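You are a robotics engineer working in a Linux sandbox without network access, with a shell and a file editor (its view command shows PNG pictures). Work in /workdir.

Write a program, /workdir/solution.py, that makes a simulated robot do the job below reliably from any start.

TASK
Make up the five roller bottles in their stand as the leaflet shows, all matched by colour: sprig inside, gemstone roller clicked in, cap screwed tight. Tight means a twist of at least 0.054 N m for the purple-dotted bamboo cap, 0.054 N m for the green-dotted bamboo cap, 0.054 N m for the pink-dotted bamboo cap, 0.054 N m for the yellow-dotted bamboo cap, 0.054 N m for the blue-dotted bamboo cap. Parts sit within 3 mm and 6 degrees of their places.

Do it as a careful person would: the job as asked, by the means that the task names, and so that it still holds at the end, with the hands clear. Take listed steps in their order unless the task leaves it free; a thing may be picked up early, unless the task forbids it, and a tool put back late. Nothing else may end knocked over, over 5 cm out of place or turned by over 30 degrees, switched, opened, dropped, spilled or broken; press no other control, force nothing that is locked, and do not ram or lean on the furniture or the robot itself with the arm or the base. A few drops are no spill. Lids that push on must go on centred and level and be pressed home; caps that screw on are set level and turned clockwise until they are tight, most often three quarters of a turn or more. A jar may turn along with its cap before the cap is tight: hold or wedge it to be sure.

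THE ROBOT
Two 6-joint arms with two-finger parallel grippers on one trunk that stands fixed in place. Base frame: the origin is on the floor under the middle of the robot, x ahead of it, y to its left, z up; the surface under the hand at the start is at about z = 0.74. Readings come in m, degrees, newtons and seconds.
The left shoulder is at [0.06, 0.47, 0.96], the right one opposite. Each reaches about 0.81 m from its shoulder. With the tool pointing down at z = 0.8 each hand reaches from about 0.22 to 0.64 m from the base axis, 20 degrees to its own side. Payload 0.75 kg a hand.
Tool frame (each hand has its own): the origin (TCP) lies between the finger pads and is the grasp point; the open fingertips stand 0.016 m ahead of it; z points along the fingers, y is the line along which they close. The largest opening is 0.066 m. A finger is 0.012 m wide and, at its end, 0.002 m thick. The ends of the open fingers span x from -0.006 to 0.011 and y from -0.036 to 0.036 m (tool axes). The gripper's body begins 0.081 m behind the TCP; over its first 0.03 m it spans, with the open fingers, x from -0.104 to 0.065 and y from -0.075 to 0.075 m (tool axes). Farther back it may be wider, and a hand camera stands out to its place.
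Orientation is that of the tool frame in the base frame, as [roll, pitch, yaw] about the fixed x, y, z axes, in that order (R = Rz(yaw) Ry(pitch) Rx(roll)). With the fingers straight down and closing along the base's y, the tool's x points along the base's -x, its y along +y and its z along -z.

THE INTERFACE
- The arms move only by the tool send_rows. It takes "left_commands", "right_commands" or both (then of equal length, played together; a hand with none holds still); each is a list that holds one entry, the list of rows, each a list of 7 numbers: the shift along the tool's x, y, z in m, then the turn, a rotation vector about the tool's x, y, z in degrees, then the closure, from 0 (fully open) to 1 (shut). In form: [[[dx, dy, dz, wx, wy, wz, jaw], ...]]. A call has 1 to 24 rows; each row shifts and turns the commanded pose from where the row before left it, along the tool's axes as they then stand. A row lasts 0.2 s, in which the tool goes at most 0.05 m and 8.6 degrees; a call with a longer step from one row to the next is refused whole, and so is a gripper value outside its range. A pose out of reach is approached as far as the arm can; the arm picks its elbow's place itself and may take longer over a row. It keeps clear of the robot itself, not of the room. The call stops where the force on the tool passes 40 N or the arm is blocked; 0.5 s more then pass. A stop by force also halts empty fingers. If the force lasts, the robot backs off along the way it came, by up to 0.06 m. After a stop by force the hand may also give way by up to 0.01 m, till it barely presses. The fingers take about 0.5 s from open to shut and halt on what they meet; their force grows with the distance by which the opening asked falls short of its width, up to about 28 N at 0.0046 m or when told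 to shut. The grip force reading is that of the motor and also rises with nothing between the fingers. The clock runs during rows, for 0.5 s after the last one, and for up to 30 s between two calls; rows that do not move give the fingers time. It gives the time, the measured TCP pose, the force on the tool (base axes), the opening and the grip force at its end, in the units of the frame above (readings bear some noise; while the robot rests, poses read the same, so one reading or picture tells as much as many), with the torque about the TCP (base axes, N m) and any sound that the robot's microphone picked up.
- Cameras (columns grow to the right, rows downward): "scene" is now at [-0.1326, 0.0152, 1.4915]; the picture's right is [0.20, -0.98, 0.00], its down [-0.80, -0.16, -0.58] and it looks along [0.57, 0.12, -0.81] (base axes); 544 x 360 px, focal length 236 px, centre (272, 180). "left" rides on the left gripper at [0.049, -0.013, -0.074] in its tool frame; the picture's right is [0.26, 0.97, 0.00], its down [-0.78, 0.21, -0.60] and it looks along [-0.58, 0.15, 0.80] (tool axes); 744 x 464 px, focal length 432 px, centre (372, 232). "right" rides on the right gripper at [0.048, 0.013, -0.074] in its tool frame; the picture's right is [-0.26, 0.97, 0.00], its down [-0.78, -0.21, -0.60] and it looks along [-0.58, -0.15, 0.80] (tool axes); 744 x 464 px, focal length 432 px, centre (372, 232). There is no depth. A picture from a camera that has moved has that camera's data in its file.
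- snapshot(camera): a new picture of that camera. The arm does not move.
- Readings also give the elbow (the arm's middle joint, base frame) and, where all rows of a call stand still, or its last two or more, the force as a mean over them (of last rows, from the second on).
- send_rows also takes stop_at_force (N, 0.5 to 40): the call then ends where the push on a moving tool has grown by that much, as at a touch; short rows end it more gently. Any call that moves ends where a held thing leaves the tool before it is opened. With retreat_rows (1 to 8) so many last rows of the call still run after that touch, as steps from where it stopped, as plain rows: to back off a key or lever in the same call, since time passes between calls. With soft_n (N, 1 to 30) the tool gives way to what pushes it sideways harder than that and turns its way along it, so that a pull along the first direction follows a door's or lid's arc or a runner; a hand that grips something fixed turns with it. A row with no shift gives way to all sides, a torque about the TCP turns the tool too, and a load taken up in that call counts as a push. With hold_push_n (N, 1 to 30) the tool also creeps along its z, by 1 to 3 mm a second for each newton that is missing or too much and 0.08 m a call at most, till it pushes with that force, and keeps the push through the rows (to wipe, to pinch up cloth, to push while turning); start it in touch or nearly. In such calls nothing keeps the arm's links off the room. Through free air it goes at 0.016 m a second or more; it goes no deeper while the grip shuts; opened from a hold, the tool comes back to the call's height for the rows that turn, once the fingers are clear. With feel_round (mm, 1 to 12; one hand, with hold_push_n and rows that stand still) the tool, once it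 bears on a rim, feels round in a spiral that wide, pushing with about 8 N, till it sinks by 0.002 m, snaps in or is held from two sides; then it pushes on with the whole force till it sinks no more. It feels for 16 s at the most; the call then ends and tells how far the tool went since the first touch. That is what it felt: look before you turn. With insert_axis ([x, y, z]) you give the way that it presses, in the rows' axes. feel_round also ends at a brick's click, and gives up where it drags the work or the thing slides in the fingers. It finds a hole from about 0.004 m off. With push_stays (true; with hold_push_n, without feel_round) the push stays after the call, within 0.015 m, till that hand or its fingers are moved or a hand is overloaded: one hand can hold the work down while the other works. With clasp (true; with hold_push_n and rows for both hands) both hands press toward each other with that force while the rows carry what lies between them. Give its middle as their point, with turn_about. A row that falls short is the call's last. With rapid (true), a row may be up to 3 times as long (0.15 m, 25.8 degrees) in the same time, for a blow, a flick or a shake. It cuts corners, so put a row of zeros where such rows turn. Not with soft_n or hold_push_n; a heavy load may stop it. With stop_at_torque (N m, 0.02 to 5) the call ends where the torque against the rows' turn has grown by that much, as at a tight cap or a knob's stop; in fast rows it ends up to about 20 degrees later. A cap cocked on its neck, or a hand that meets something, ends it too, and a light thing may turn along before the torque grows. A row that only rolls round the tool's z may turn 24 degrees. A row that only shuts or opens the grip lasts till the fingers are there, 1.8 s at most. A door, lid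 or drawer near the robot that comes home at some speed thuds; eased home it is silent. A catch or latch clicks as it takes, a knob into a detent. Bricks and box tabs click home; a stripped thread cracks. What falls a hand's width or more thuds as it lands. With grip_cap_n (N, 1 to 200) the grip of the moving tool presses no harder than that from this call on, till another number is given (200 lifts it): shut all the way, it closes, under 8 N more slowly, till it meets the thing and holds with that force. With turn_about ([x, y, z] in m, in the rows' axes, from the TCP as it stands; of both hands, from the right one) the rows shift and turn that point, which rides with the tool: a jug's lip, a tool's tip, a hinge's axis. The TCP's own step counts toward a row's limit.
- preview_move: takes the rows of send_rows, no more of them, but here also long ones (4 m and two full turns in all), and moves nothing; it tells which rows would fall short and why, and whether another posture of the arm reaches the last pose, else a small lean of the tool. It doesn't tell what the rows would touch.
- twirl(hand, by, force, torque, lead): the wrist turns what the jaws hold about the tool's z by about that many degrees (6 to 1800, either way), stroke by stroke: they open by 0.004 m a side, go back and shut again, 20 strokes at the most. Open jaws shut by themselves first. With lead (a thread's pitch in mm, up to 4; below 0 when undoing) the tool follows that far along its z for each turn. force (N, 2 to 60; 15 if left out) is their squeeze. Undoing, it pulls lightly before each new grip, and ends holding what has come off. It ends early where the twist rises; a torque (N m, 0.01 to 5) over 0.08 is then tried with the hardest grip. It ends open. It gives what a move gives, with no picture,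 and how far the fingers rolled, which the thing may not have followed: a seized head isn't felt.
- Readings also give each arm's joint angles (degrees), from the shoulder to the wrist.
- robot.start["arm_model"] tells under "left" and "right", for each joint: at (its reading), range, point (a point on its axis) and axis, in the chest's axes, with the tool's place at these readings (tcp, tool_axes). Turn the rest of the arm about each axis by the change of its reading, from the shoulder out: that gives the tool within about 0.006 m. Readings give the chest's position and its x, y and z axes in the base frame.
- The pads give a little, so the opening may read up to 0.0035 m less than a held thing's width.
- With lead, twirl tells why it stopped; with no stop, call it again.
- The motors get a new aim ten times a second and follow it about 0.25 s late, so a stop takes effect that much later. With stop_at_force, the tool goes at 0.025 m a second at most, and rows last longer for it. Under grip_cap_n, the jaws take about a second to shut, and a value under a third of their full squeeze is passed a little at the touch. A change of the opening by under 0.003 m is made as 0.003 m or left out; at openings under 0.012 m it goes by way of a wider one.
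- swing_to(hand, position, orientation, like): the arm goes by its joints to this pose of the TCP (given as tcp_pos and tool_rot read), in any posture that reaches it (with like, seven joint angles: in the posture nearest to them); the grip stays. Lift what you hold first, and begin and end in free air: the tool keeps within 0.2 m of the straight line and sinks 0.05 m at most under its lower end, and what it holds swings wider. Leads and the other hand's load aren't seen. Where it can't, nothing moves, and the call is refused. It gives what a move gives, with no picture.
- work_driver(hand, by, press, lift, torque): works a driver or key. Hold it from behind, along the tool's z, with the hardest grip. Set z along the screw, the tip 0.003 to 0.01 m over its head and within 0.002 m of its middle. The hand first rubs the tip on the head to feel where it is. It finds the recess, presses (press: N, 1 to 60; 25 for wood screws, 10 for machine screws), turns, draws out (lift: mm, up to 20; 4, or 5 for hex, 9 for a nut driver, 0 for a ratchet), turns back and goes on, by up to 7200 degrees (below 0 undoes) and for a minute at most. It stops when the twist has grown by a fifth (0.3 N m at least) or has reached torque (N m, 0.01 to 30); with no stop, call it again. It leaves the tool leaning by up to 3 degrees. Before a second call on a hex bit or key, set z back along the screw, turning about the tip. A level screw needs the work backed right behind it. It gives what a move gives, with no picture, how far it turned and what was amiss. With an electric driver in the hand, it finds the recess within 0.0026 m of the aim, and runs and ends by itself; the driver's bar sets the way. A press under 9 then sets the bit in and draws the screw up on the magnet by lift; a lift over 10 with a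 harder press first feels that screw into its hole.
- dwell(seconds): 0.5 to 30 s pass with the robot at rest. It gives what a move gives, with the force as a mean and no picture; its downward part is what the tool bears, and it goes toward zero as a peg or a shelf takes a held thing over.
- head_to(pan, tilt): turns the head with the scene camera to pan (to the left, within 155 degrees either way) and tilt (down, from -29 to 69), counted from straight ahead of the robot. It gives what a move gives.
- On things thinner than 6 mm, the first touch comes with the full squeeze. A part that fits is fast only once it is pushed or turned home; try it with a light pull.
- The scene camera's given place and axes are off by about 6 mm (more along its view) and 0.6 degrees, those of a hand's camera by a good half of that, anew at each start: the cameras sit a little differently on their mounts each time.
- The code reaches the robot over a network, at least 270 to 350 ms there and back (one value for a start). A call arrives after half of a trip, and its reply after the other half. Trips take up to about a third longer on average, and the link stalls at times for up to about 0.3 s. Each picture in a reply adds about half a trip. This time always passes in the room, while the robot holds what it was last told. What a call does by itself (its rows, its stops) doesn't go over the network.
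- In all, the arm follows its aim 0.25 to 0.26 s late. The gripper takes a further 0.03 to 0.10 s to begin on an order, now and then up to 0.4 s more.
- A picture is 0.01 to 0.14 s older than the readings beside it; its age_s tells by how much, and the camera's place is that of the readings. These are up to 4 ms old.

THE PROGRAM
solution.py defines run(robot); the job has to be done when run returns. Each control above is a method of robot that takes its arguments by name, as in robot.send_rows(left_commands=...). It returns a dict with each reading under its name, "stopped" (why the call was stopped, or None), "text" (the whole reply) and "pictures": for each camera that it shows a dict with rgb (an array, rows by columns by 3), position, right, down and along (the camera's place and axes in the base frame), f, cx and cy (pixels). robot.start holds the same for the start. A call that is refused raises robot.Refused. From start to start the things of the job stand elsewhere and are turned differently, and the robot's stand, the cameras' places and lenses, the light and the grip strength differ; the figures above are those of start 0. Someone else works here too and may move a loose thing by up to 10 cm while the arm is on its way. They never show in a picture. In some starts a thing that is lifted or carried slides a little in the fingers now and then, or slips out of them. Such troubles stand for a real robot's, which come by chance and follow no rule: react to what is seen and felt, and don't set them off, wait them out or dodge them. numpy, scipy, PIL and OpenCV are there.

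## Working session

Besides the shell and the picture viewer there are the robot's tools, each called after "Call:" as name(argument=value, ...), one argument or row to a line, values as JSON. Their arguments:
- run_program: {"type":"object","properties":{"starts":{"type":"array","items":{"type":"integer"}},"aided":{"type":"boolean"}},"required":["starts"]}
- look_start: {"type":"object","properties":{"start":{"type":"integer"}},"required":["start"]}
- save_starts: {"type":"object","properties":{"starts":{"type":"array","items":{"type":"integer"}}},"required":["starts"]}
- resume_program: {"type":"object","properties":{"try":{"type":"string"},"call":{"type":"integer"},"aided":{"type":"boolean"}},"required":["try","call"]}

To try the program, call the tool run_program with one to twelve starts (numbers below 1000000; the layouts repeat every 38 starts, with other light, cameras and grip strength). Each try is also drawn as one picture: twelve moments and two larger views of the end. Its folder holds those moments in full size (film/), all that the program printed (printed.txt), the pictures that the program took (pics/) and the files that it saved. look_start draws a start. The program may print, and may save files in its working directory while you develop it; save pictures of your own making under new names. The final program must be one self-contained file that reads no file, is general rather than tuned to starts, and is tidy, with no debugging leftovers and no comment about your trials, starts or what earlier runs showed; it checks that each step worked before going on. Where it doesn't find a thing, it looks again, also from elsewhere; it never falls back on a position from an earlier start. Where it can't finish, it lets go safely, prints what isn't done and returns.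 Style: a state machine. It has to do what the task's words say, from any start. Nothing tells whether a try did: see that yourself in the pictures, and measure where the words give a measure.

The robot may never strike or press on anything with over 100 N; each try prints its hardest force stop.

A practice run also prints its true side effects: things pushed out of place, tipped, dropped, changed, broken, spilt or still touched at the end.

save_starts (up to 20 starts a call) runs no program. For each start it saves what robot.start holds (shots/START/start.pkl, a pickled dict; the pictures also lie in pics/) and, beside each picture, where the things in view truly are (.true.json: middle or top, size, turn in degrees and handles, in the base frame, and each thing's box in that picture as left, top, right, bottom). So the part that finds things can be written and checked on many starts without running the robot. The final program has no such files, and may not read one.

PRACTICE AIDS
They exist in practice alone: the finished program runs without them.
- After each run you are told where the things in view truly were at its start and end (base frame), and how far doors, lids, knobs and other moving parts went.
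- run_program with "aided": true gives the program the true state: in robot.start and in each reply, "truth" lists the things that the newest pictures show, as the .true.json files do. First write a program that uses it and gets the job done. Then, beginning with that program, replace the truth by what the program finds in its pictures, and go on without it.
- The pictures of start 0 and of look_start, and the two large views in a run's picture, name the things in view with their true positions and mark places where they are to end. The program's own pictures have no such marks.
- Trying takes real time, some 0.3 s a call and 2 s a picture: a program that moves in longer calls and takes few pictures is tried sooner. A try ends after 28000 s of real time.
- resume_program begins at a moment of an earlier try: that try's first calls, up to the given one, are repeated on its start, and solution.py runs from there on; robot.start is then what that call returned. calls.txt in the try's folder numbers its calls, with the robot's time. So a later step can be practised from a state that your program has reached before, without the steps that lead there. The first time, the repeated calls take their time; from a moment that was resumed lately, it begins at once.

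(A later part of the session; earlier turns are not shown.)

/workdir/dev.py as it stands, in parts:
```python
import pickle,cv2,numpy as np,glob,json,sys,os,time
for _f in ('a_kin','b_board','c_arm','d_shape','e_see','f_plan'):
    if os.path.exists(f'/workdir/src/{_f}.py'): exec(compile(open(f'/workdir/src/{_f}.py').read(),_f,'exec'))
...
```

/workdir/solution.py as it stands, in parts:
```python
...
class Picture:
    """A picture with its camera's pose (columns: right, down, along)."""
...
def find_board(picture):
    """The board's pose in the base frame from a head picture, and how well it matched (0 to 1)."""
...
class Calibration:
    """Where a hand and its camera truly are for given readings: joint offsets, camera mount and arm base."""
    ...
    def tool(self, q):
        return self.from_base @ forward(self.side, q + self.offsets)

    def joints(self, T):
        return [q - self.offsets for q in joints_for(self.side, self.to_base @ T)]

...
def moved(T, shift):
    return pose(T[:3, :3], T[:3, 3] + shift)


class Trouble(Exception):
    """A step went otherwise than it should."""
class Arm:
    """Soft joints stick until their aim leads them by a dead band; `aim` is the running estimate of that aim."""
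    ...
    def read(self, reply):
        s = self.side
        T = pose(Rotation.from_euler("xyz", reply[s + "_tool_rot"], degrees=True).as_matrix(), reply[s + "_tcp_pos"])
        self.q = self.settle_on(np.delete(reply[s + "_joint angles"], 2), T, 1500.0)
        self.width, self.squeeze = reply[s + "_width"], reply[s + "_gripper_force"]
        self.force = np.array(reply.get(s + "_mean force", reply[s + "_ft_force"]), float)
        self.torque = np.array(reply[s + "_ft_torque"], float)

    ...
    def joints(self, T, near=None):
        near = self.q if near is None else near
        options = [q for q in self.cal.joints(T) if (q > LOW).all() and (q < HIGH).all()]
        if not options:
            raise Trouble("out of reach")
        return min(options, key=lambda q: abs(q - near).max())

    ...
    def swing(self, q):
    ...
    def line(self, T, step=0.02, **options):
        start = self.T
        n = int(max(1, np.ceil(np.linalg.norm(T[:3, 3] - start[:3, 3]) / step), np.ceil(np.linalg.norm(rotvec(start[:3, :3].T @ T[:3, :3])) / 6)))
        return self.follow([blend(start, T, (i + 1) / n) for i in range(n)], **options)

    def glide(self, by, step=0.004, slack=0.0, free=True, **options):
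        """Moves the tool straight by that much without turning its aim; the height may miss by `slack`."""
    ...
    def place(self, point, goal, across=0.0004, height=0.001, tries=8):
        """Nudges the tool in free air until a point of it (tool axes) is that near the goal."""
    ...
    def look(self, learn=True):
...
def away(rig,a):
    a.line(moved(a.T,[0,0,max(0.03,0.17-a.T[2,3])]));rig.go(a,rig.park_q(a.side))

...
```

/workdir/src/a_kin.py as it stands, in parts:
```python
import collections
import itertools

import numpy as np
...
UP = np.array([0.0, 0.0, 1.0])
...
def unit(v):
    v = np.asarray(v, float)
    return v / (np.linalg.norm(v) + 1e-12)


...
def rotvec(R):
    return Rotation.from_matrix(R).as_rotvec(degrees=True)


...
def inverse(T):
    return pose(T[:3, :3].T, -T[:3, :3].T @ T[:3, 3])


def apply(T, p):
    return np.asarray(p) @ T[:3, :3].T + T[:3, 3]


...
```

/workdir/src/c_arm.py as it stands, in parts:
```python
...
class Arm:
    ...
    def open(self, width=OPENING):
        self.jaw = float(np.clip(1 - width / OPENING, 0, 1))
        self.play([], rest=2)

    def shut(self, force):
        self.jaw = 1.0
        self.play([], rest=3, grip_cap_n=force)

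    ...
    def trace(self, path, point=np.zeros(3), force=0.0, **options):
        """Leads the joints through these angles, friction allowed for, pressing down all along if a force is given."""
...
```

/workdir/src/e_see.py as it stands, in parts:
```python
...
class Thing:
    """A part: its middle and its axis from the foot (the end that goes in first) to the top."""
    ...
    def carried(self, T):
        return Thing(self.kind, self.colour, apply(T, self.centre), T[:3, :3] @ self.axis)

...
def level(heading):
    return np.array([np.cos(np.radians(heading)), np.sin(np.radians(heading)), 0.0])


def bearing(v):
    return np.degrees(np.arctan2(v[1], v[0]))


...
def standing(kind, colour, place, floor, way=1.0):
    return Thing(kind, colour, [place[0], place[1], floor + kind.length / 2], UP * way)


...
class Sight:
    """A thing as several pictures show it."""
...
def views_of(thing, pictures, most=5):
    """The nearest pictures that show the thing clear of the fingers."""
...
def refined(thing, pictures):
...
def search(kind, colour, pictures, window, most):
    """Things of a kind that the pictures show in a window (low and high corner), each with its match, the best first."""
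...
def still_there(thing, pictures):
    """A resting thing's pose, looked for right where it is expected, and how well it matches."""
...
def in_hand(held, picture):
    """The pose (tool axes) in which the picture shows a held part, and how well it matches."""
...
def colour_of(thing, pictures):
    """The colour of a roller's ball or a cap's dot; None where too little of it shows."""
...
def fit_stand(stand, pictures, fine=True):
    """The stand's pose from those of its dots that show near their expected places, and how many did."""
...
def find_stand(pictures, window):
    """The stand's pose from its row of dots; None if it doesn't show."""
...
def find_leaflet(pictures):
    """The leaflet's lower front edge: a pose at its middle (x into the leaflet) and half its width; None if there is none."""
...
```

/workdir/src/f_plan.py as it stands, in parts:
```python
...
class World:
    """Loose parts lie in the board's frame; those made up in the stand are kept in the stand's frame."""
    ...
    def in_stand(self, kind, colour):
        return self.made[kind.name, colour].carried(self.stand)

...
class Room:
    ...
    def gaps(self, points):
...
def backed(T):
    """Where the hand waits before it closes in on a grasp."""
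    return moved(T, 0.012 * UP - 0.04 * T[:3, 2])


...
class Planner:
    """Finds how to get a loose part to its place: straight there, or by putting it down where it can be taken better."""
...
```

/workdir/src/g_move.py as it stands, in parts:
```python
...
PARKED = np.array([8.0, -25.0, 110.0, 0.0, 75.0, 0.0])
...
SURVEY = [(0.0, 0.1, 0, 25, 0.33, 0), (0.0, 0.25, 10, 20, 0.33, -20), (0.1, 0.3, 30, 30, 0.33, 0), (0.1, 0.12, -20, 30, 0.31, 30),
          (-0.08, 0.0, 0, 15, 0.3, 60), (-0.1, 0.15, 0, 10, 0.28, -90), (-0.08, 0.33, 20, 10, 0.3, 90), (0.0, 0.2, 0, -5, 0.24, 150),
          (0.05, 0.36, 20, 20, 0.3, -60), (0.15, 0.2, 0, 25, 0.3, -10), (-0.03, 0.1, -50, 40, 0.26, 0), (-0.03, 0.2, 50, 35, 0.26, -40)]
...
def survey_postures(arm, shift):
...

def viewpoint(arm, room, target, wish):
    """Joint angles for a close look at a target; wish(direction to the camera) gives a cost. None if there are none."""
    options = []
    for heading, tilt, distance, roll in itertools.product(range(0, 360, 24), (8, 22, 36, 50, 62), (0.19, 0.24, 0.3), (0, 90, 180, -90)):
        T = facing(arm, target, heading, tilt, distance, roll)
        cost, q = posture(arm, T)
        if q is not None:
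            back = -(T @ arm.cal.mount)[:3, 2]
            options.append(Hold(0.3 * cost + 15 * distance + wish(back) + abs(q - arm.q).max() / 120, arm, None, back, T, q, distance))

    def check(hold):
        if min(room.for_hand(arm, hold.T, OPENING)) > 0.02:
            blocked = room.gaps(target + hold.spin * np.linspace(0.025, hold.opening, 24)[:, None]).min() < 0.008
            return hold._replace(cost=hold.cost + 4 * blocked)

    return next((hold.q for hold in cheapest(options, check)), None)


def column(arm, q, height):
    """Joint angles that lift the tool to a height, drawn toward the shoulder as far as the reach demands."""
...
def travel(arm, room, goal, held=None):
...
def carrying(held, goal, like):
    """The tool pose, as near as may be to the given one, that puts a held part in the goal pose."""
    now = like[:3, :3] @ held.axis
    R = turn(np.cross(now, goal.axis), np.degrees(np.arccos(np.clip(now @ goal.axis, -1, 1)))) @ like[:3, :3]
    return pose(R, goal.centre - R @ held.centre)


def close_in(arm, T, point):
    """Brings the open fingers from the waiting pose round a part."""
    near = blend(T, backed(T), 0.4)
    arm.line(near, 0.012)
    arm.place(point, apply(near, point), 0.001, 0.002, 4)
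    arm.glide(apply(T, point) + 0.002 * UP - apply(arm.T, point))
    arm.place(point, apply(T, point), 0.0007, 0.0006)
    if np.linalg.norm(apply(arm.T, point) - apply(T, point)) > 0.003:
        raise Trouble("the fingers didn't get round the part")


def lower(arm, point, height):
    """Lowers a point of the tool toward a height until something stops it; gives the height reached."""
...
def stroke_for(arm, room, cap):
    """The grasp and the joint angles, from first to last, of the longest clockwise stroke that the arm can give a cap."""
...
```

```bash
cd /workdir && cat > src/h_job.py <<'E'


# ---------------------------------------------------------------- the job

WORK_AREA = ((-0.21, -0.41), (0.23, 0.43))
ORDER = (BOTTLE, SPRIG, ROLLER, CAP)
LEAST_MATCH = {BOTTLE: 0.3, SPRIG: 0.3, ROLLER: 0.53, CAP: 0.42}
SQUEEZE = {BOTTLE: 20, SPRIG: 5, ROLLER: 200, CAP: 200}
MOUTH = {BOTTLE: STAND_TOP, SPRIG: NECK_TOP, ROLLER: NECK_TOP, CAP: NECK_TOP + 0.014}
ENTERED = {BOTTLE: STAND_TOP - 0.01, SPRIG: NECK_TOP - 0.026, ROLLER: NECK_TOP - 0.003, CAP: NECK_TOP - 0.003}
FEELING = [0 * UP] + [level(heading) * radius for radius, step in ((0.0011, 60), (0.0022, 45)) for heading in range(0, 360, step)]
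CAP_HOME, THREAD_LEAD, TIGHT_TWIST, SCREW_PUSH = 0.082, 0.0033, 0.085, 10.0
MOST_FAILURES = 8

State = enum.Enum("State", "CALIBRATE SURVEY CHOOSE LOCATE PLAN PICK SET_DOWN INSERT PRESS VERIFY SCREW INSPECT RECOVER FINISH DONE")


class Job:
    """The state machine: each state is the method of that name and returns the next state."""

    def __init__(self, robot):
        self.robot, self.world = robot, World()
        self.arms = [Arm(self, side) for side in ("left", "right")]
        self.arm = self.thing = self.held = self.way = self.picture = None
        self.failures, self.shunned, self.tight, self.given_up = collections.Counter(), [], set(), set()
        self.surveys, self.putting_back, self.inspections = 0, False, 0

    def run(self, state=State.CALIBRATE):
        while state is not State.DONE:
            dev(self, "state", state)
            try:
                state = getattr(self, state.name.lower())()
            except (Trouble, self.robot.Refused) as trouble:
                print(f"{state.name.lower()} ({self.thing}): {trouble}")
                dev(self, "trouble", trouble)
                self.failures[str(self.thing)] += 1
                hopeless = state is State.FINISH or sum(self.failures.values()) > 10 * MOST_FAILURES
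                state = State.RECOVER if not hopeless else State.DONE if state is State.FINISH else State.FINISH

    # ------------------------------------------------------------ helpers

    def call(self, name, **arguments):
        reply = getattr(self.robot, name)(**arguments)
        dev(self, "call", name, reply)
        if "clock" in reply:
            for arm in self.arms:
                arm.read(reply)
        return reply

    def use(self, arm):
        """Makes this the working arm and sends the other out of the way."""
        for other in self.arms:
            if other is not arm and abs(other.q - PARKED).max() > 5:
                travel(other, self.world.room(), PARKED)
        self.arm = arm

    def nearest_arm(self, point):
        return min(self.arms, key=lambda arm: np.linalg.norm(point - arm.cal.shoulder))

    def watch(self, target, wish, without=()):
        """A close picture of a target, by the working arm if that can see it well."""
        room = self.world.room()
        for arm in sorted(self.arms, key=lambda arm: np.linalg.norm(target - arm.cal.shoulder) - 0.08 * (arm is self.arm)):
            q = viewpoint(arm, room, self.world.room(without), target, wish)
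            if q is not None:
                self.use(arm)
                arm.open()
                travel(arm, room, q)
                return arm.look()
        raise Trouble("no place to look from")

    def watch_slot(self, colour, height, back):
        """A close picture of a place in the stand from that side; it also tells where the stand and its bottle are now."""
        target = apply(self.world.stand, [HOLE_X, SLOT_Y[colour], height])
        picture = self.watch(target, lambda way: 4 * np.linalg.norm(way - unit(back)), [(kind.name, colour) for kind in ORDER])
        stand, count = fit_stand(self.world.stand, [picture], fine=False)
        dev(self, "stand", stand, count)
        if count == 0:
            raise Trouble("the stand isn't where it was")
        self.world.stand = stand
        bottle, match = still_there(self.world.seat(BOTTLE, colour), [picture])
        dev(self, "seen", bottle, match)
        if match < LEAST_MATCH[BOTTLE] or np.linalg.norm(bottle.centre - self.world.seat(BOTTLE, colour).centre) > 0.003:
            return picture, None
        return picture, bottle

    def height_on(self, bottle, kind, picture):
        """The height of the foot of a roller or cap on its bottle, and how well it matches there."""
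        guesses = [standing(kind, bottle.colour, bottle.centre, height) for height in np.arange(0.08, 0.1, 0.001)]
        thing = max(guesses, key=Sight([picture], guesses[8], fine=False).score)
        thing = Sight([picture], thing).fit(thing, [UP, unit(np.cross(UP, thing.centre - picture.T[:3, 3]))])
        match = Sight([picture], thing, fine=False).match(thing)
        dev(self, "seen", thing, match)
        return thing.foot[2], match

    def carry(self, goal, like):
        """Takes the held part over a pose, sees how it sits in the fingers, and gives the tool's pose for the goal."""
        arm = self.arm
        travel(arm, self.world.room(), arm.joints(moved(carrying(self.held, goal, like.T), 0.012 * UP), like.q), self.held)
        self.picture = arm.look()
        if arm.width < self.way.pick.grasp.width - 0.006:
            raise Trouble("it slipped out of the fingers")
        held, match = in_hand(self.held, self.picture)
        dev(self, "held", held, match)
        if match > 0.3 and not self.way.pick.grasp.ends:
            self.held = held
        return carrying(self.held, goal, like.T)

    def let_go(self, gap, away):
        arm = self.arm
        arm.open(arm.width + 2 * gap)
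        self.held = None
        arm.glide(0.012 * unit(away[:3, 3] - arm.T[:3, 3]))
        arm.trace([arm.q, *column(arm, arm.q, arm.T[2, 3] + 0.03)[1:]])

    # ------------------------------------------------------------ states

    def calibrate(self):
        for arm in self.arms:
            if not arm.swing(PARKED):
                raise Trouble("an arm can't get out of the head's view")
        for pan, tilt in (0, 50), (15, 55), (-15, 45), (0, 60):
            self.call("head_to", pan=pan, tilt=tilt)
            board, match = find_board(Picture(self.call("snapshot", camera="scene")["pictures"]["scene"]))
            dev(self, "board", board, match)
            if match > 0.4:
                for arm in self.arms:
                    arm.cal = Calibration(arm.side, board, arm.mount)
                return State.SURVEY
        print("The work board doesn't show; nothing is done.")
        return State.DONE

    def survey(self):
        """Looks the whole work area over, which also calibrates the arms, and notes where everything is."""
        world, pictures = self.world, []
        shift = level(100 * self.surveys) * 0.03 * (self.surveys > 0)
        self.surveys += 1
        for arm in sorted(self.arms, key=lambda arm: arm is not self.arm):
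            self.use(arm)
            arm.open()
            taken = []
            for q in survey_postures(arm, shift):
                travel(arm, world.room(), q)
                taken.append(arm.look())
            if len(arm.cal.views) < 6:
                raise Trouble("too little of the board's grid showed")
            pictures += [arm.placed(picture) for picture in taken]
        world.leaflet = find_leaflet(pictures) or world.leaflet
        world.stand = find_stand(pictures, WORK_AREA)
        if world.stand is None:
            raise Trouble("the stand doesn't show")
        world.loose = []
        for kind in ORDER:
            missing = [colour for colour in COLOURS if (kind.name, colour) not in world.made]
            if kind in (BOTTLE, SPRIG):
                found = [pair for colour in missing for pair in search(kind, colour, pictures, WORK_AREA, 3)[:1]]
            else:
                found = search(kind, None, pictures, WORK_AREA, 16)[:len(missing) + 1] if missing else []
            for thing, match in found:
                thing.colour = thing.colour or colour_of(thing, pictures)
                dev(self, "seen", thing, match)
                if match > LEAST_MATCH[kind]:
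                    world.loose.append(thing)
        return State.CHOOSE

    def choose(self):
        """The leaflet's order: all bottles, all sprigs, all rollers, all caps; of each, the hardest to reach first."""
        world = self.world
        for kind in ORDER:
            for colour in COLOURS:
                if self.failures[f"{colour} {kind.name}"] >= MOST_FAILURES:
                    self.given_up.add(colour)
                if kind is CAP and (CAP.name, colour) in world.made and colour not in self.tight | self.given_up:
                    self.thing = world.in_stand(CAP, colour)
                    return State.SCREW
            wanted = [colour for colour in COLOURS if (kind.name, colour) not in world.made and colour not in self.given_up]
            if not wanted:
                continue
            things = [thing for thing in world.loose if thing.kind is kind and thing.colour in wanted + [None]]
            things = [thing for thing in things if self.failures[str(thing)] < MOST_FAILURES]
            if not things:
                self.failures.update(2 * [f"{colour} {kind.name}" for colour in wanted])
                return State.SURVEY

            def reach(thing):
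                seat = world.seat(kind, thing.colour).centre
                return np.linalg.norm(seat - (self.arms[0] if kind is BOTTLE else self.nearest_arm(seat)).cal.shoulder)

            self.thing = min(things, key=lambda thing: (self.failures[str(thing)], -reach(thing) if thing.colour else -9))
            return State.LOCATE
        self.thing = None
        return State.INSPECT

    def locate(self):
        """Takes a close look at the chosen part, and a second from elsewhere if it isn't just as expected."""
        old, kind = self.thing, self.thing.kind
        target = old.at(kind.length / 2 + kind.mark)
        best = unit(UP + 0.7 * old.axis) if old.colour is None else UP if old.lies else None
        self.picture = self.watch(target, lambda way: 4 * (abs(way[2] - 0.75) if best is None else np.linalg.norm(way - best)), [old])
        pictures = [self.picture]
        thing, match = still_there(old, pictures)
        thing.colour = thing.colour or colour_of(thing, pictures)
        dev(self, "seen", thing, match)
        if match < LEAST_MATCH[kind] or np.linalg.norm(thing.foot - old.foot) > 0.0025 or self.failures[str(old)]:
            first = unit(self.picture.T[:3, 3] - target)
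            pictures.append(self.watch(target, lambda way: 8 * abs(np.linalg.norm(way - first) - 0.7), [old]))
            others = [other for other in self.world.loose if other is not old]
            found = [refined(thing, pictures)] + search(kind, old.colour, pictures, (target[:2] - 0.04, target[:2] + 0.04), 3)
            found = [pair for pair in found if all(np.linalg.norm(pair[0].centre - other.centre) > 0.008 for other in others)]
            thing, match = max(found, key=lambda pair: pair[1], default=(thing, 0.0))
            thing.colour = colour_of(thing, pictures) or old.colour if kind in (ROLLER, CAP) else old.colour
            dev(self, "seen", thing, match)
        self.world.loose.remove(old)
        if match < LEAST_MATCH[kind]:
            self.failures[str(old)] += 1
            return State.SURVEY
        self.world.loose.append(thing)
        self.thing = thing
        return State.CHOOSE if thing.colour != old.colour else State.PLAN

    def plan(self):
        self.way = Planner(self.world, self.arms, self.thing, self.shunned).plan()
        dev(self, "plan", self.way)
        if self.way is None:
            raise Trouble("there is no way to take it")
        return State.PICK

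    def pick(self):
        pick, thing = self.way.pick, self.thing
        arm, grasp = pick.arm, pick.grasp
        self.use(arm)
        arm.open(pick.opening)
        travel(arm, self.world.room(), arm.joints(backed(pick.T), pick.q))
        picture = arm.look()
        if views_of(thing, [picture]):
            seen, match = still_there(thing, [picture])
            dev(self, "seen", seen, match)
            if match < 0.6 * LEAST_MATCH[thing.kind] and not self.failures[str(thing)]:
                raise Trouble("it isn't where it was")
            seen, match = still_there(thing, [picture, self.picture])
            dev(self, "seen", seen, match)
            if match > LEAST_MATCH[thing.kind]:
                thing.centre, thing.axis = seen.centre, seen.axis
        self.shunned.append((arm.side, pick.q))
        close_in(arm, grasp.on(thing, pick.spin), grasp.point)
        arm.shut(SQUEEZE[thing.kind])
        dev(self, "gripped")
        if not -0.0045 < arm.width - grasp.width < 0.003:
            raise Trouble("the fingers closed on something else")
        self.held, self.putting_back = between_pads(thing.carried(inverse(arm.T)), grasp), False
        self.world.loose.remove(thing)
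        arm.glide(UP * (0.026 if thing.kind is SPRIG else 0.012))
        self.shunned.pop()
        return State.INSERT if self.way.final else State.SET_DOWN

    def set_down(self):
        arm, goal, put = self.arm, self.way.goal, self.way.put
        T = self.carry(Thing(goal.kind, goal.colour, goal.centre + 0.015 * UP, goal.axis), put)
        arm.line(moved(T, -0.008 * UP), 0.01)
        arm.place(self.held.centre, goal.centre + 0.005 * UP, 0.0015, 0.002, 3)
        lower(arm, self.held.centre, goal.centre[2] + 0.0005)
        arm.press(arm.q, self.held.centre, 0)
        self.thing = Thing(goal.kind, goal.colour, np.r_[apply(arm.T, self.held.centre)[:2], goal.centre[2]], goal.axis)
        self.world.loose.append(self.thing)
        self.let_go((put.opening - put.grasp.width) / 2, backed(arm.T))
        self.failures[f"moving {self.thing}"] += 0.25
        return State.LOCATE if self.failures[f"moving {self.thing}"] < 1 else State.CHOOSE

    def insert(self):
        """Lowers the part into or onto its place, feeling round for the opening if it meets the rim."""
        arm, kind, colour = self.arm, self.thing.kind, self.thing.colour
        seat = self.world.seat(kind, colour)
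        T = self.carry(standing(kind, colour, seat.centre, MOUTH[kind] + 0.006), self.way.put)
        dev(self, "target", seat)
        arm.line(T, 0.006)
        for offset in FEELING:
            over = np.r_[seat.centre[:2], MOUTH[kind] + 0.003] + offset
            arm.place(self.held.foot, over, 0.001 if kind is SPRIG else 0.0005, 0.0015)
            height = lower(arm, self.held.foot, seat.foot[2] - 0.002 * (kind is CAP))
            dev(self, "lowered", offset, height)
            if height < ENTERED[kind]:
                break
            arm.glide(over - apply(arm.T, self.held.foot))
        else:
            raise Trouble("it doesn't go in")
        if kind in (ROLLER, CAP):
            return State.PRESS
        arm.press(arm.q, self.held.foot, 0)
        self.world.made[kind.name, colour] = seat.carried(inverse(self.world.stand))
        self.let_go(0.003, moved(arm.T, UP))
        return State.VERIFY

    def press(self):
        """Presses a roller until it clicks, or a cap onto the start of its thread."""
        arm, kind, foot = self.arm, self.thing.kind, self.held.foot
        self.world.made[kind.name, self.thing.colour] = self.world.seat(kind, self.thing.colour).carried(inverse(self.world.stand))
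        self.held, q = None, arm.q
        for force in (4, 8, 11, 14, 17, 20, 24, 28) if kind is ROLLER else (3, 6):
            text = arm.press(q, foot, force)["text"]
            dev(self, "pressed", force, foot)
            if "snap" in text or "click" in text:
                break
        arm.press(arm.q, foot, 0)
        self.let_go(0.003, moved(arm.T, UP))
        return State.VERIFY

    def verify(self):
        """Looks at the part in its place."""
        world, kind, colour = self.world, self.thing.kind, self.thing.colour
        del world.made[kind.name, colour]
        world.made[kind.name, colour] = world.seat(kind, colour).carried(inverse(world.stand))
        picture, bottle = self.watch_slot(colour, 0.06, (-1, 0, 0.8))
        placed = bottle is not None
        if placed:
            world.made[BOTTLE.name, colour] = bottle.carried(inverse(world.stand))
        if placed and kind in (ROLLER, CAP):
            height, match = self.height_on(bottle, kind, picture)
            placed = match > 0.3 and height < FOOT_LEVEL[kind.name] + 0.004
        if not placed:
            del world.made[kind.name, colour]
            self.failures[str(self.thing)] += 1
            return State.SURVEY
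        return State.CHOOSE

    def screw(self):
        """Turns a cap stroke by stroke, pressing its bottle into the stand, until the twist has risen twice running."""
        colour, world = self.thing.colour, self.world
        room = world.room(without=[(kind.name, colour) for kind in ORDER])
        cap = standing(CAP, colour, world.in_stand(BOTTLE, colour).centre, CAP_HOME + 0.002)
        (_, grasp, path), arm = max(((stroke_for(arm, room, cap), arm) for arm in self.arms), key=lambda pair: pair[0][0])
        dev(self, "stroke", arm, grasp, path)
        if len(path) < 3:
            raise Trouble("there is no room to turn it")
        self.use(arm)
        first = arm.cal.tool(path[0])
        arm.open(grasp.width + 0.008)
        travel(arm, world.room(), arm.joints(backed(first), path[0]))
        close_in(arm, first, grasp.point)
        turned, rises = 0.0, 0
        while rises < 2 and turned < 1300:
            arm.shut(SQUEEZE[CAP])
            if abs(arm.width - grasp.width) > 0.004:
                raise Trouble("the fingers closed on something else")
            start = arm.T
            arm.press(arm.q, grasp.point, SCREW_PUSH)
            stopped = arm.trace(path, grasp.point, SCREW_PUSH, stop_at_torque=TIGHT_TWIST)["stopped"]
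            angle = -rotvec(arm.T[:3, :3] @ start[:3, :3].T)[2] % 360
            angle = angle if angle < 300 else 0.0
            turned += angle
            dev(self, "turned", angle, stopped, grasp.point)
            rises = rises + 1 if stopped and turned > 400 else 0
            arm.press(arm.q, grasp.point, 0)
            arm.open(grasp.width + 0.008)
            if rises < 2:
                arm.trace([arm.q] + path[:int(angle / 8) + 1][::-1])
                arm.place(grasp.point, apply(first, grasp.point), 0.0008, 0.0015, 4)
        self.let_go(0.0, moved(arm.T, UP))
        picture, bottle = self.watch_slot(colour, 0.08, (-1, 0, 0.6))
        if rises < 2 or bottle is None or self.height_on(bottle, CAP, picture)[0] > CAP_HOME + 0.002:
            raise Trouble("the cap isn't tight")
        self.tight.add(colour)
        return State.CHOOSE

    def inspect(self):
        return State.FINISH

    def recover(self):
        """Puts back what the hand still holds, gets it clear, and looks anew."""
        arm = self.arm
        if arm is None:
            return State.CALIBRATE
        lost = self.held is not None and arm.width < self.way.pick.grasp.width - 0.006
        if self.held is not None and not lost and not self.putting_back:
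            self.putting_back, self.way = True, self.way._replace(put=self.way.pick, goal=self.thing, final=False)
            return State.SET_DOWN
        lost = self.held is not None
        self.let_go(0.004, backed(arm.T))
        return State.SURVEY if lost or self.thing is None or self.world.stand is None else State.CHOOSE

    def finish(self):
        self.use(None)
        for colour in COLOURS:
            missing = [kind.name for kind in ORDER if (kind.name, colour) not in self.world.made]
            if missing or colour not in self.tight:
                print(f"Not done, {colour}: " + (", ".join(missing) + " not in place" if missing else "cap not known to be tight"))
        return State.DONE


def run(robot):
    Job(robot).run()
E
python - <<'E'
s=open('/workdir/src/g_move.py').read()
s=s.replace('def viewpoint(arm, room, target, wish):','def viewpoint(arm, room, sights, target, wish):').replace('blocked = room.gaps(','blocked = sights.gaps(')
s=s.replace('''def close_in(arm''','''def between_pads(held, grasp):
    """A part (tool axes) as the closing pads centre and align it."""
    flat = np.array([1.0, 0.0, 1.0])
    return Thing(held.kind, held.colour, held.centre * flat, held.axis * (1 - flat if grasp.ends else flat))


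def close_in(arm''')
open('/workdir/src/g_move.py','w').write(s)
s=open('/workdir/src/a_kin.py').read().replace('import collections\n','import collections\nimport enum\n');open('/workdir/src/a_kin.py','w').write(s)
E
cat > src/y_dev.py <<'E'

import pickle,time,os,traceback
np.set_printoptions(precision=1,suppress=True,linewidth=220)
LOG=open('log.txt','w')
NAMES=dict(purple=('lavender','amethyst','purple'),green=('rosemary','jade','green'),pink=('heather','rose q','pink'),yellow=('goldenrod','citrine','yellow'),blue=('cornflower','lapis','blue-d'))
class D: n=0;truth={};origin=None;pics=0;meta=[];t0=time.time()
def log(*a): print(*a,file=LOG,flush=True)
def mm(v): return '['+' '.join('%.1f'%x for x in np.asarray(v)*1000)+']'
def true_of(kind,colour,near=None):
    c=[(k,t) for k,t in D.truth.items() if any(k.startswith(NAMES[c_]) for c_ in ([colour] if colour else NAMES)) and (kind.name if kind is not ROLLER else 'ball') in k]
    if not c or D.origin is None: return None
    o=[(np.array(t['centre'])-D.origin,t['yaw'],t['tilt'],t['n'],k) for k,t in c]
    return min(o,key=lambda x:np.linalg.norm(x[0]-near) if near is not None else 0)
def vs(t):
    r=true_of(t.kind,t.colour,t.centre)
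    return '' if r is None else ' err %s tilt %s%s%s'%(mm(t.centre-r[0]),r[2],'' if r[3]==D.n else ' (old)','' if t.colour else ' '+r[4][:6])
GLOBALS={id(v):k for k,v in list(globals().items()) if isinstance(v,Kind)}
ALLG=[g for v in GRASPS.values() for l in v for g in l]
def dump(obj,path,robot):
    class P(pickle.Pickler):
        def persistent_id(self,o):
            if o is robot: return 'robot'
            if id(o) in GLOBALS: return 'g:'+GLOBALS[id(o)]
            if isinstance(o,type) and globals().get(o.__name__) is o and o.__module__==Job.__module__: return 'g:'+o.__name__
    with open(path,'wb') as f: P(f).dump(obj)
def load(path,robot):
    class U(pickle.Unpickler):
        def persistent_load(self,i): return robot if i=='robot' else globals()[i[2:]]
    return U(open(path,'rb')).load()
_placed=Arm.look
def _look(self):
    p=_placed(self);j=self.rig
    D.meta.append(dict({k:v for k,v in p.__dict__.items() if k not in('rgb','hidden')},n=D.n,i=D.pics,state=D.state,thing=j.thing and (j.thing.kind.name,j.thing.colour,j.thing.centre,j.thing.axis),held=j.held and (j.held.centre,j.held.axis),stand=j.world.stand,truth={k:t for k,t in D.truth.items() if t['n']==D.n},origin=D.origin))
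    return p
Arm.look=_look
def hs(h): return '%s%s%d/%d%+d q3=%d q5=%d'%(h.arm.side[0],'E' if h.grasp.ends else 'S' if h.grasp.shallow else '',h.grasp.lean,h.grasp.roll//180,h.spin,h.q[2],h.q[4])
def dev(j,what,*a):
    arm=j.arm
    if what=='call':
        D.n+=1;r=a[1];D.pics+=a[0]=='snapshot'
        for t in r.get('truth') or []: D.truth[t['name']]=dict(t,n=D.n)
        if r.get('stopped'): log(D.n,' STOP',r['stopped'][:90])
        elif a[0]!='snapshot':
            for l in r.get('text','').split('\n'):
                if l.strip() and not l.startswith(('left','right','clock','chest','head pan','truth')): log(D.n,' TEXT',l[:200])
    elif what=='state':
        D.state=a[0].name
        if a[0] is not State.CHOOSE: log(D.n,D.state,j.thing,'t=%d'%(time.time()-D.t0))
        if a[0] in(State.CHOOSE,State.FINISH):
            pic,way,j.picture,j.way=j.picture,j.way,None,None;dump((j,D.n,D.truth,D.origin),'ck_%d.pkl'%D.n,j.robot);j.picture,j.way=pic,way
            pickle.dump(D.meta,open('meta.pkl','wb'))
    elif what=='trouble': log(D.n,' TROUBLE',a[0],'| w %.1f'%(arm.width*1000) if arm else '',mm(arm.T[:3,3]) if arm else '',arm.q if arm else '')
    elif what=='board':
        p=a[0][:3,3];D.origin=np.r_[np.round((p[:2]-[0.425,-0.015])/0.05)*0.05+[0.425,-0.015],0.749];log(' board',mm(p),'%.2f'%a[1])
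    elif what=='seen': log(D.n,'  seen',a[0],mm(a[0].centre),a[0].axis*10,'m %.2f'%a[1],vs(a[0]))
    elif what=='stand':
        t=D.truth.get('roller bottle stand');log(D.n,'  stand',mm(a[0][:2,3]),'%.1f'%bearing(a[0][:3,0]),a[1],t and (mm(np.array(t['centre'])-D.origin),t['yaw']+90))
    elif what=='plan': p=a[0];log('  plan',p and ('%.1f'%p.cost,hs(p.pick),'open %.1f'%(p.pick.opening*1000),hs(p.put),mm(p.goal.centre),p.final))
    elif what=='gripped': log(D.n,'  grip w %.1f f %.1f'%(arm.width*1000,arm.squeeze),'miss',mm(arm.T[:3,3]-j.way.pick.grasp.on(j.thing,j.way.pick.spin)[:3,3]))
    elif what=='held':
        T=j.picture.tool;log(D.n,'  held m %.2f'%a[1],'foot moved',mm(T[:3,:3]@(a[0].foot-j.held.foot)),'turn %.1f'%np.degrees(np.cross(j.held.axis,a[0].axis)[1]),vs(a[0].carried(T)),'prior',vs(j.held.carried(T)))
    elif what=='target':
        if a[0].kind is not BOTTLE:
            b=j.world.in_stand(BOTTLE,a[0].colour);s,m=still_there(b,[j.picture]);log('  bottle now',mm(s.centre-b.centre),'m %.2f'%m,vs(b))
        s,c=fit_stand(j.world.stand,[j.picture]);log('  stand now',mm(apply(s,[HOLE_X,SLOT_Y[a[0].colour],0])-apply(j.world.stand,[HOLE_X,SLOT_Y[a[0].colour],0])),c)
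    elif what=='lowered': log(D.n,'  lowered',mm(a[0][:2]),'z %.1f'%(a[1]*1000),mm(apply(arm.T,j.held.foot)[:2]-j.world.seat(j.thing.kind,j.thing.colour).centre[:2]),arm.force)
    elif what=='pressed': log(D.n,'  press',a[0],mm(apply(arm.T,a[1])),arm.force)
    elif what=='stroke': log('  stroke',a[0].side,a[1] and (a[1].lean,a[1].roll,len(a[2]),a[2][0],a[2][-1]))
    elif what=='turned':
        s=''
        if AIDED:
            j.call('snapshot',camera=arm.side);c,b=(true_of(k,j.thing.colour) for k in(CAP,BOTTLE))
            if c and b: s='cap %s %d bottle %d tilt %d rel %d%s'%(mm(c[0]),c[1],b[1],b[2],(b[1]-c[1])%360,'' if c[3]==b[3]==D.n else ' (old)')
        log(D.n,'  turned %.0f'%a[0],bool(a[1]),mm(apply(arm.T,a[2])),arm.force,'Mz %.2f'%arm.torque[2],s)
def run(robot):
    global AIDED
    AIDED='truth' in robot.start
    try:
        if RESUME:
            j,D.n,D.truth,D.origin=load('/workdir/runs/'+RESUME,robot);j.run(State.CHOOSE)
        else: Job(robot).run()
    except Exception: log(traceback.format_exc());raise
    finally: pickle.dump(D.meta,open('meta.pkl','wb'));log('END',D.n,'t=%d'%(time.time()-D.t0))
E
cat > b.sh <<'E'
#!/bin/bash
# dev build: b.sh [checkpoint]
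cd /workdir; cat src/[a-h]_*.py src/y_dev.py > solution.py; if [ -n "$1" ]; then echo "RESUME='$1'" >> solution.py; else echo "RESUME=None" >> solution.py; fi
[ -n "$2" ] && cat $2 >> solution.py
python -m pyflakes solution.py 2>/dev/null | grep -v "redefinition\|unused" ; python -c "compile(open('solution.py').read(),'s','exec')"
E
./b.sh; sed -i "s/'e_see','f_plan')/'e_see','f_plan','g_move')/" dev.py; python -m pyflakes --version
```

```text
python3.13: No module named pyflakes
```

Call:
run_program(
  starts=[1,5],
  aided=true,
)

```text
start 1: the program ran to its end; ended at 8828 s after 4445 calls; force stops 0; side effects: none; picture: runs/027_start1/film.png
truly, at the start (base frame, m): lavender roller bottle middle [0.362, 0.292, 0.793], turned -107.0 degrees; lavender sprig middle [0.3, 0.229, 0.78], turned -90.0 degrees; rosemary roller bottle middle [0.484, 0.263, 0.793], turned -27.0 degrees; heather roller bottle middle [0.512, 0.149, 0.793], turned 118.0 degrees; heather sprig middle [0.3, 0.193, 0.78], turned -90.0 degrees; goldenrod roller bottle middle [0.354, 0.139, 0.793], turned -102.0 degrees; goldenrod sprig middle [0.3, 0.265, 0.78], turned -90.0 degrees; cornflower roller bottle middle [0.484, 0.219, 0.793], turned 97.0 degrees; amethyst roller ball middle [0.554, -0.202, 0.747], turned -60.0 degrees; purple-dotted bamboo cap middle [0.509, -0.189, 0.76], turned 44.0 degrees; jade roller ball middle [0.423, -0.32, 0.756], turned -34.0 degrees; green-dotted bamboo cap middle [0.443, -0.28, 0.761], turned -109.0 degrees; pink-dotted bamboo cap middle [0.339, -0.28, 0.761], turned -48.0 degrees; citrine roller ball middle [0.291, -0.389, 0.747], turned -141.0 degrees; yellow-dotted bamboo cap middle [0.434, -0.223, 0.761], turned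 74.0 degrees; lapis roller ball middle [0.473, -0.33, 0.756], turned -50.0 degrees
truly, at the end (base frame, m): lavender roller bottle middle [0.439, 0.069, 0.799], turned -148.0 degrees; lavender sprig middle [0.45, 0.082, 0.78], turned 57.0 degrees; rosemary roller bottle middle [0.431, 0.024, 0.799], turned -179.0 degrees; rosemary sprig middle [0.43, 0.024, 0.789], turned 168.0 degrees; heather roller bottle middle [0.423, -0.022, 0.799], turned 127.0 degrees; goldenrod roller bottle middle [0.415, -0.068, 0.799], turned -98.0 degrees; purple-dotted bamboo cap middle [0.439, 0.069, 0.846], turned -129.0 degrees; green-dotted bamboo cap middle [0.431, 0.024, 0.846], turned -88.0 degrees; rose quartz roller ball middle [0.423, -0.022, 0.846], turned -159.0 degrees; pink-dotted bamboo cap middle [0.423, -0.022, 0.846], turned -20.0 degrees; citrine roller ball middle [0.415, -0.068, 0.846], turned 48.0 degrees; yellow-dotted bamboo cap middle [0.415, -0.068, 0.846], turned -159.0 degrees; blue-dotted bamboo cap middle [0.406, -0.111, 0.846], turned 101.0 degrees; candle cup middle [0.48, 0.445, 0.766], turned -90.0 degrees; cream candle middle [0.47, 0.598, 0.799], turned -90.0 degrees; drip dish middle [0.48, 0.52, 0.756], turned -90.0 degrees
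insert (blue bottle): it doesn't go in
insert (yellow roller): the arm didn't get where it was sent
screw (green cap): the cap isn't tight
insert (purple cap): the arm didn't get where it was sent
screw (purple cap): the cap isn't tight
screw (purple cap): the cap isn't tight
screw (purple cap): the cap isn't tight
screw (purple cap): the cap isn't tight
screw (purple cap): the cap isn't tight
screw (purple cap): the cap isn't tight
screw (yellow cap): the cap isn't tight
insert (blue cap): the arm didn't get where it was sent
insert (blue cap): the arm didn't get where it was sent
screw (blue cap): the cap isn't tight
screw (blue cap): the cap isn't tight
screw (blue cap): the cap isn't tight
screw (blue cap): the cap isn't tight
screw (blue cap): the cap isn't tight
screw (blue cap): the cap isn't tight
screw (pink cap): the cap isn't tight
screw (pink cap): the cap isn't tight
screw (pink cap): the cap isn't tight
screw (pink cap): the cap isn't tight
screw (pink cap): the cap isn't tight
screw (pink cap): the cap isn't tight
screw (pink cap): the cap isn't tight
Not done, pink: cap not known to be tight
Not done, blue: cap not known to be tight

start 5: the program ran to its end; ended at 9489 s after 4800 calls; force stops 0; side effects: rb sprig2 broken; picture: runs/027_start5/film.png
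truly, at the start (base frame, m): lavender roller bottle middle [0.528, 0.321, 0.793], turned -93.0 degrees; lavender sprig middle [0.4, 0.279, 0.78], turned -90.0 degrees; rosemary roller bottle middle [0.611, 0.305, 0.793], turned -12.0 degrees; rosemary sprig middle [0.4, 0.171, 0.78], turned -90.0 degrees; heather roller bottle middle [0.608, 0.176, 0.793], turned 22.0 degrees; heather sprig middle [0.4, 0.243, 0.78], turned -90.0 degrees; goldenrod roller bottle middle [0.465, 0.199, 0.793], turned -110.0 degrees; goldenrod sprig middle [0.4, 0.315, 0.78], turned -90.0 degrees; cornflower roller bottle middle [0.611, 0.228, 0.793], turned -162.0 degrees; cornflower sprig middle [0.4, 0.207, 0.78], turned -90.0 degrees; amethyst roller ball middle [0.447, -0.184, 0.756], turned 169.0 degrees; purple-dotted bamboo cap middle [0.612, -0.123, 0.76], turned -113.0 degrees; jade roller ball middle [0.405, -0.325, 0.747], turned -70.0 degrees; green-dotted bamboo cap middle [0.585, -0.231, 0.761], turned -56.0 degrees; rose quartz roller ball middle [0.529, 0.188, 0.756], turned 77.0 degrees; pink-dotted bamboo cap middle [0.455, -0.232, 0.761], turned 95.0 degrees
truly, at the end (base frame, m): lavender roller bottle middle [0.552, 0.128, 0.788], turned 44.0 degrees; lavender sprig middle [0.402, 0.281, 0.78], turned -90.0 degrees; rosemary roller bottle middle [0.542, 0.092, 0.799], turned 66.0 degrees; rosemary sprig middle [0.542, 0.092, 0.789], turned -136.0 degrees; heather roller bottle middle [0.535, 0.046, 0.799], turned 16.0 degrees; heather sprig middle [0.555, 0.046, 0.78], turned 42.0 degrees; cornflower roller bottle middle [0.522, -0.045, 0.799], turned 149.0 degrees; purple-dotted bamboo cap middle [0.613, -0.121, 0.76], turned -113.0 degrees; green-dotted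 bamboo cap middle [0.542, 0.092, 0.846], turned 10.0 degrees; pink-dotted bamboo cap middle [0.535, 0.046, 0.846], turned 58.0 degrees; yellow-dotted bamboo cap middle [0.527, -0.001, 0.851], turned 177.0 degrees; blue-dotted bamboo cap middle [0.522, -0.045, 0.846], turned 34.0 degrees; candle cup middle [0.58, 0.495, 0.766], turned -90.0 degrees; cream candle middle [0.57, 0.648, 0.799], turned -90.0 degrees; drip dish middle [0.58, 0.57, 0.756], turned -90.0 degrees
insert (yellow bottle): it doesn't go in
insert (green bottle): it doesn't go in
screw (pink cap): the cap isn't tight
screw (pink cap): the cap isn't tight
screw (pink cap): the cap isn't tight
screw (pink cap): the cap isn't tight
screw (pink cap): the cap isn't tight
screw (pink cap): the cap isn't tight
screw (pink cap): the cap isn't tight
screw (pink cap): the cap isn't tight
screw (blue cap): the cap isn't tight
screw (blue cap): the cap isn't tight
screw (blue cap): the cap isn't tight
screw (green cap): the cap isn't tight
screw (green cap): the cap isn't tight
screw (green cap): the cap isn't tight
screw (green cap): the cap isn't tight
screw (green cap): the cap isn't tight
screw (green cap): the cap isn't tight
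screw (green cap): the cap isn't tight
screw (green cap): the cap isn't tight
Not done, purple: bottle, sprig, roller, cap not in place
Not done, green: cap not known to be tight
Not done, pink: cap not known to be tight
Not done, yellow: cap not in place
```

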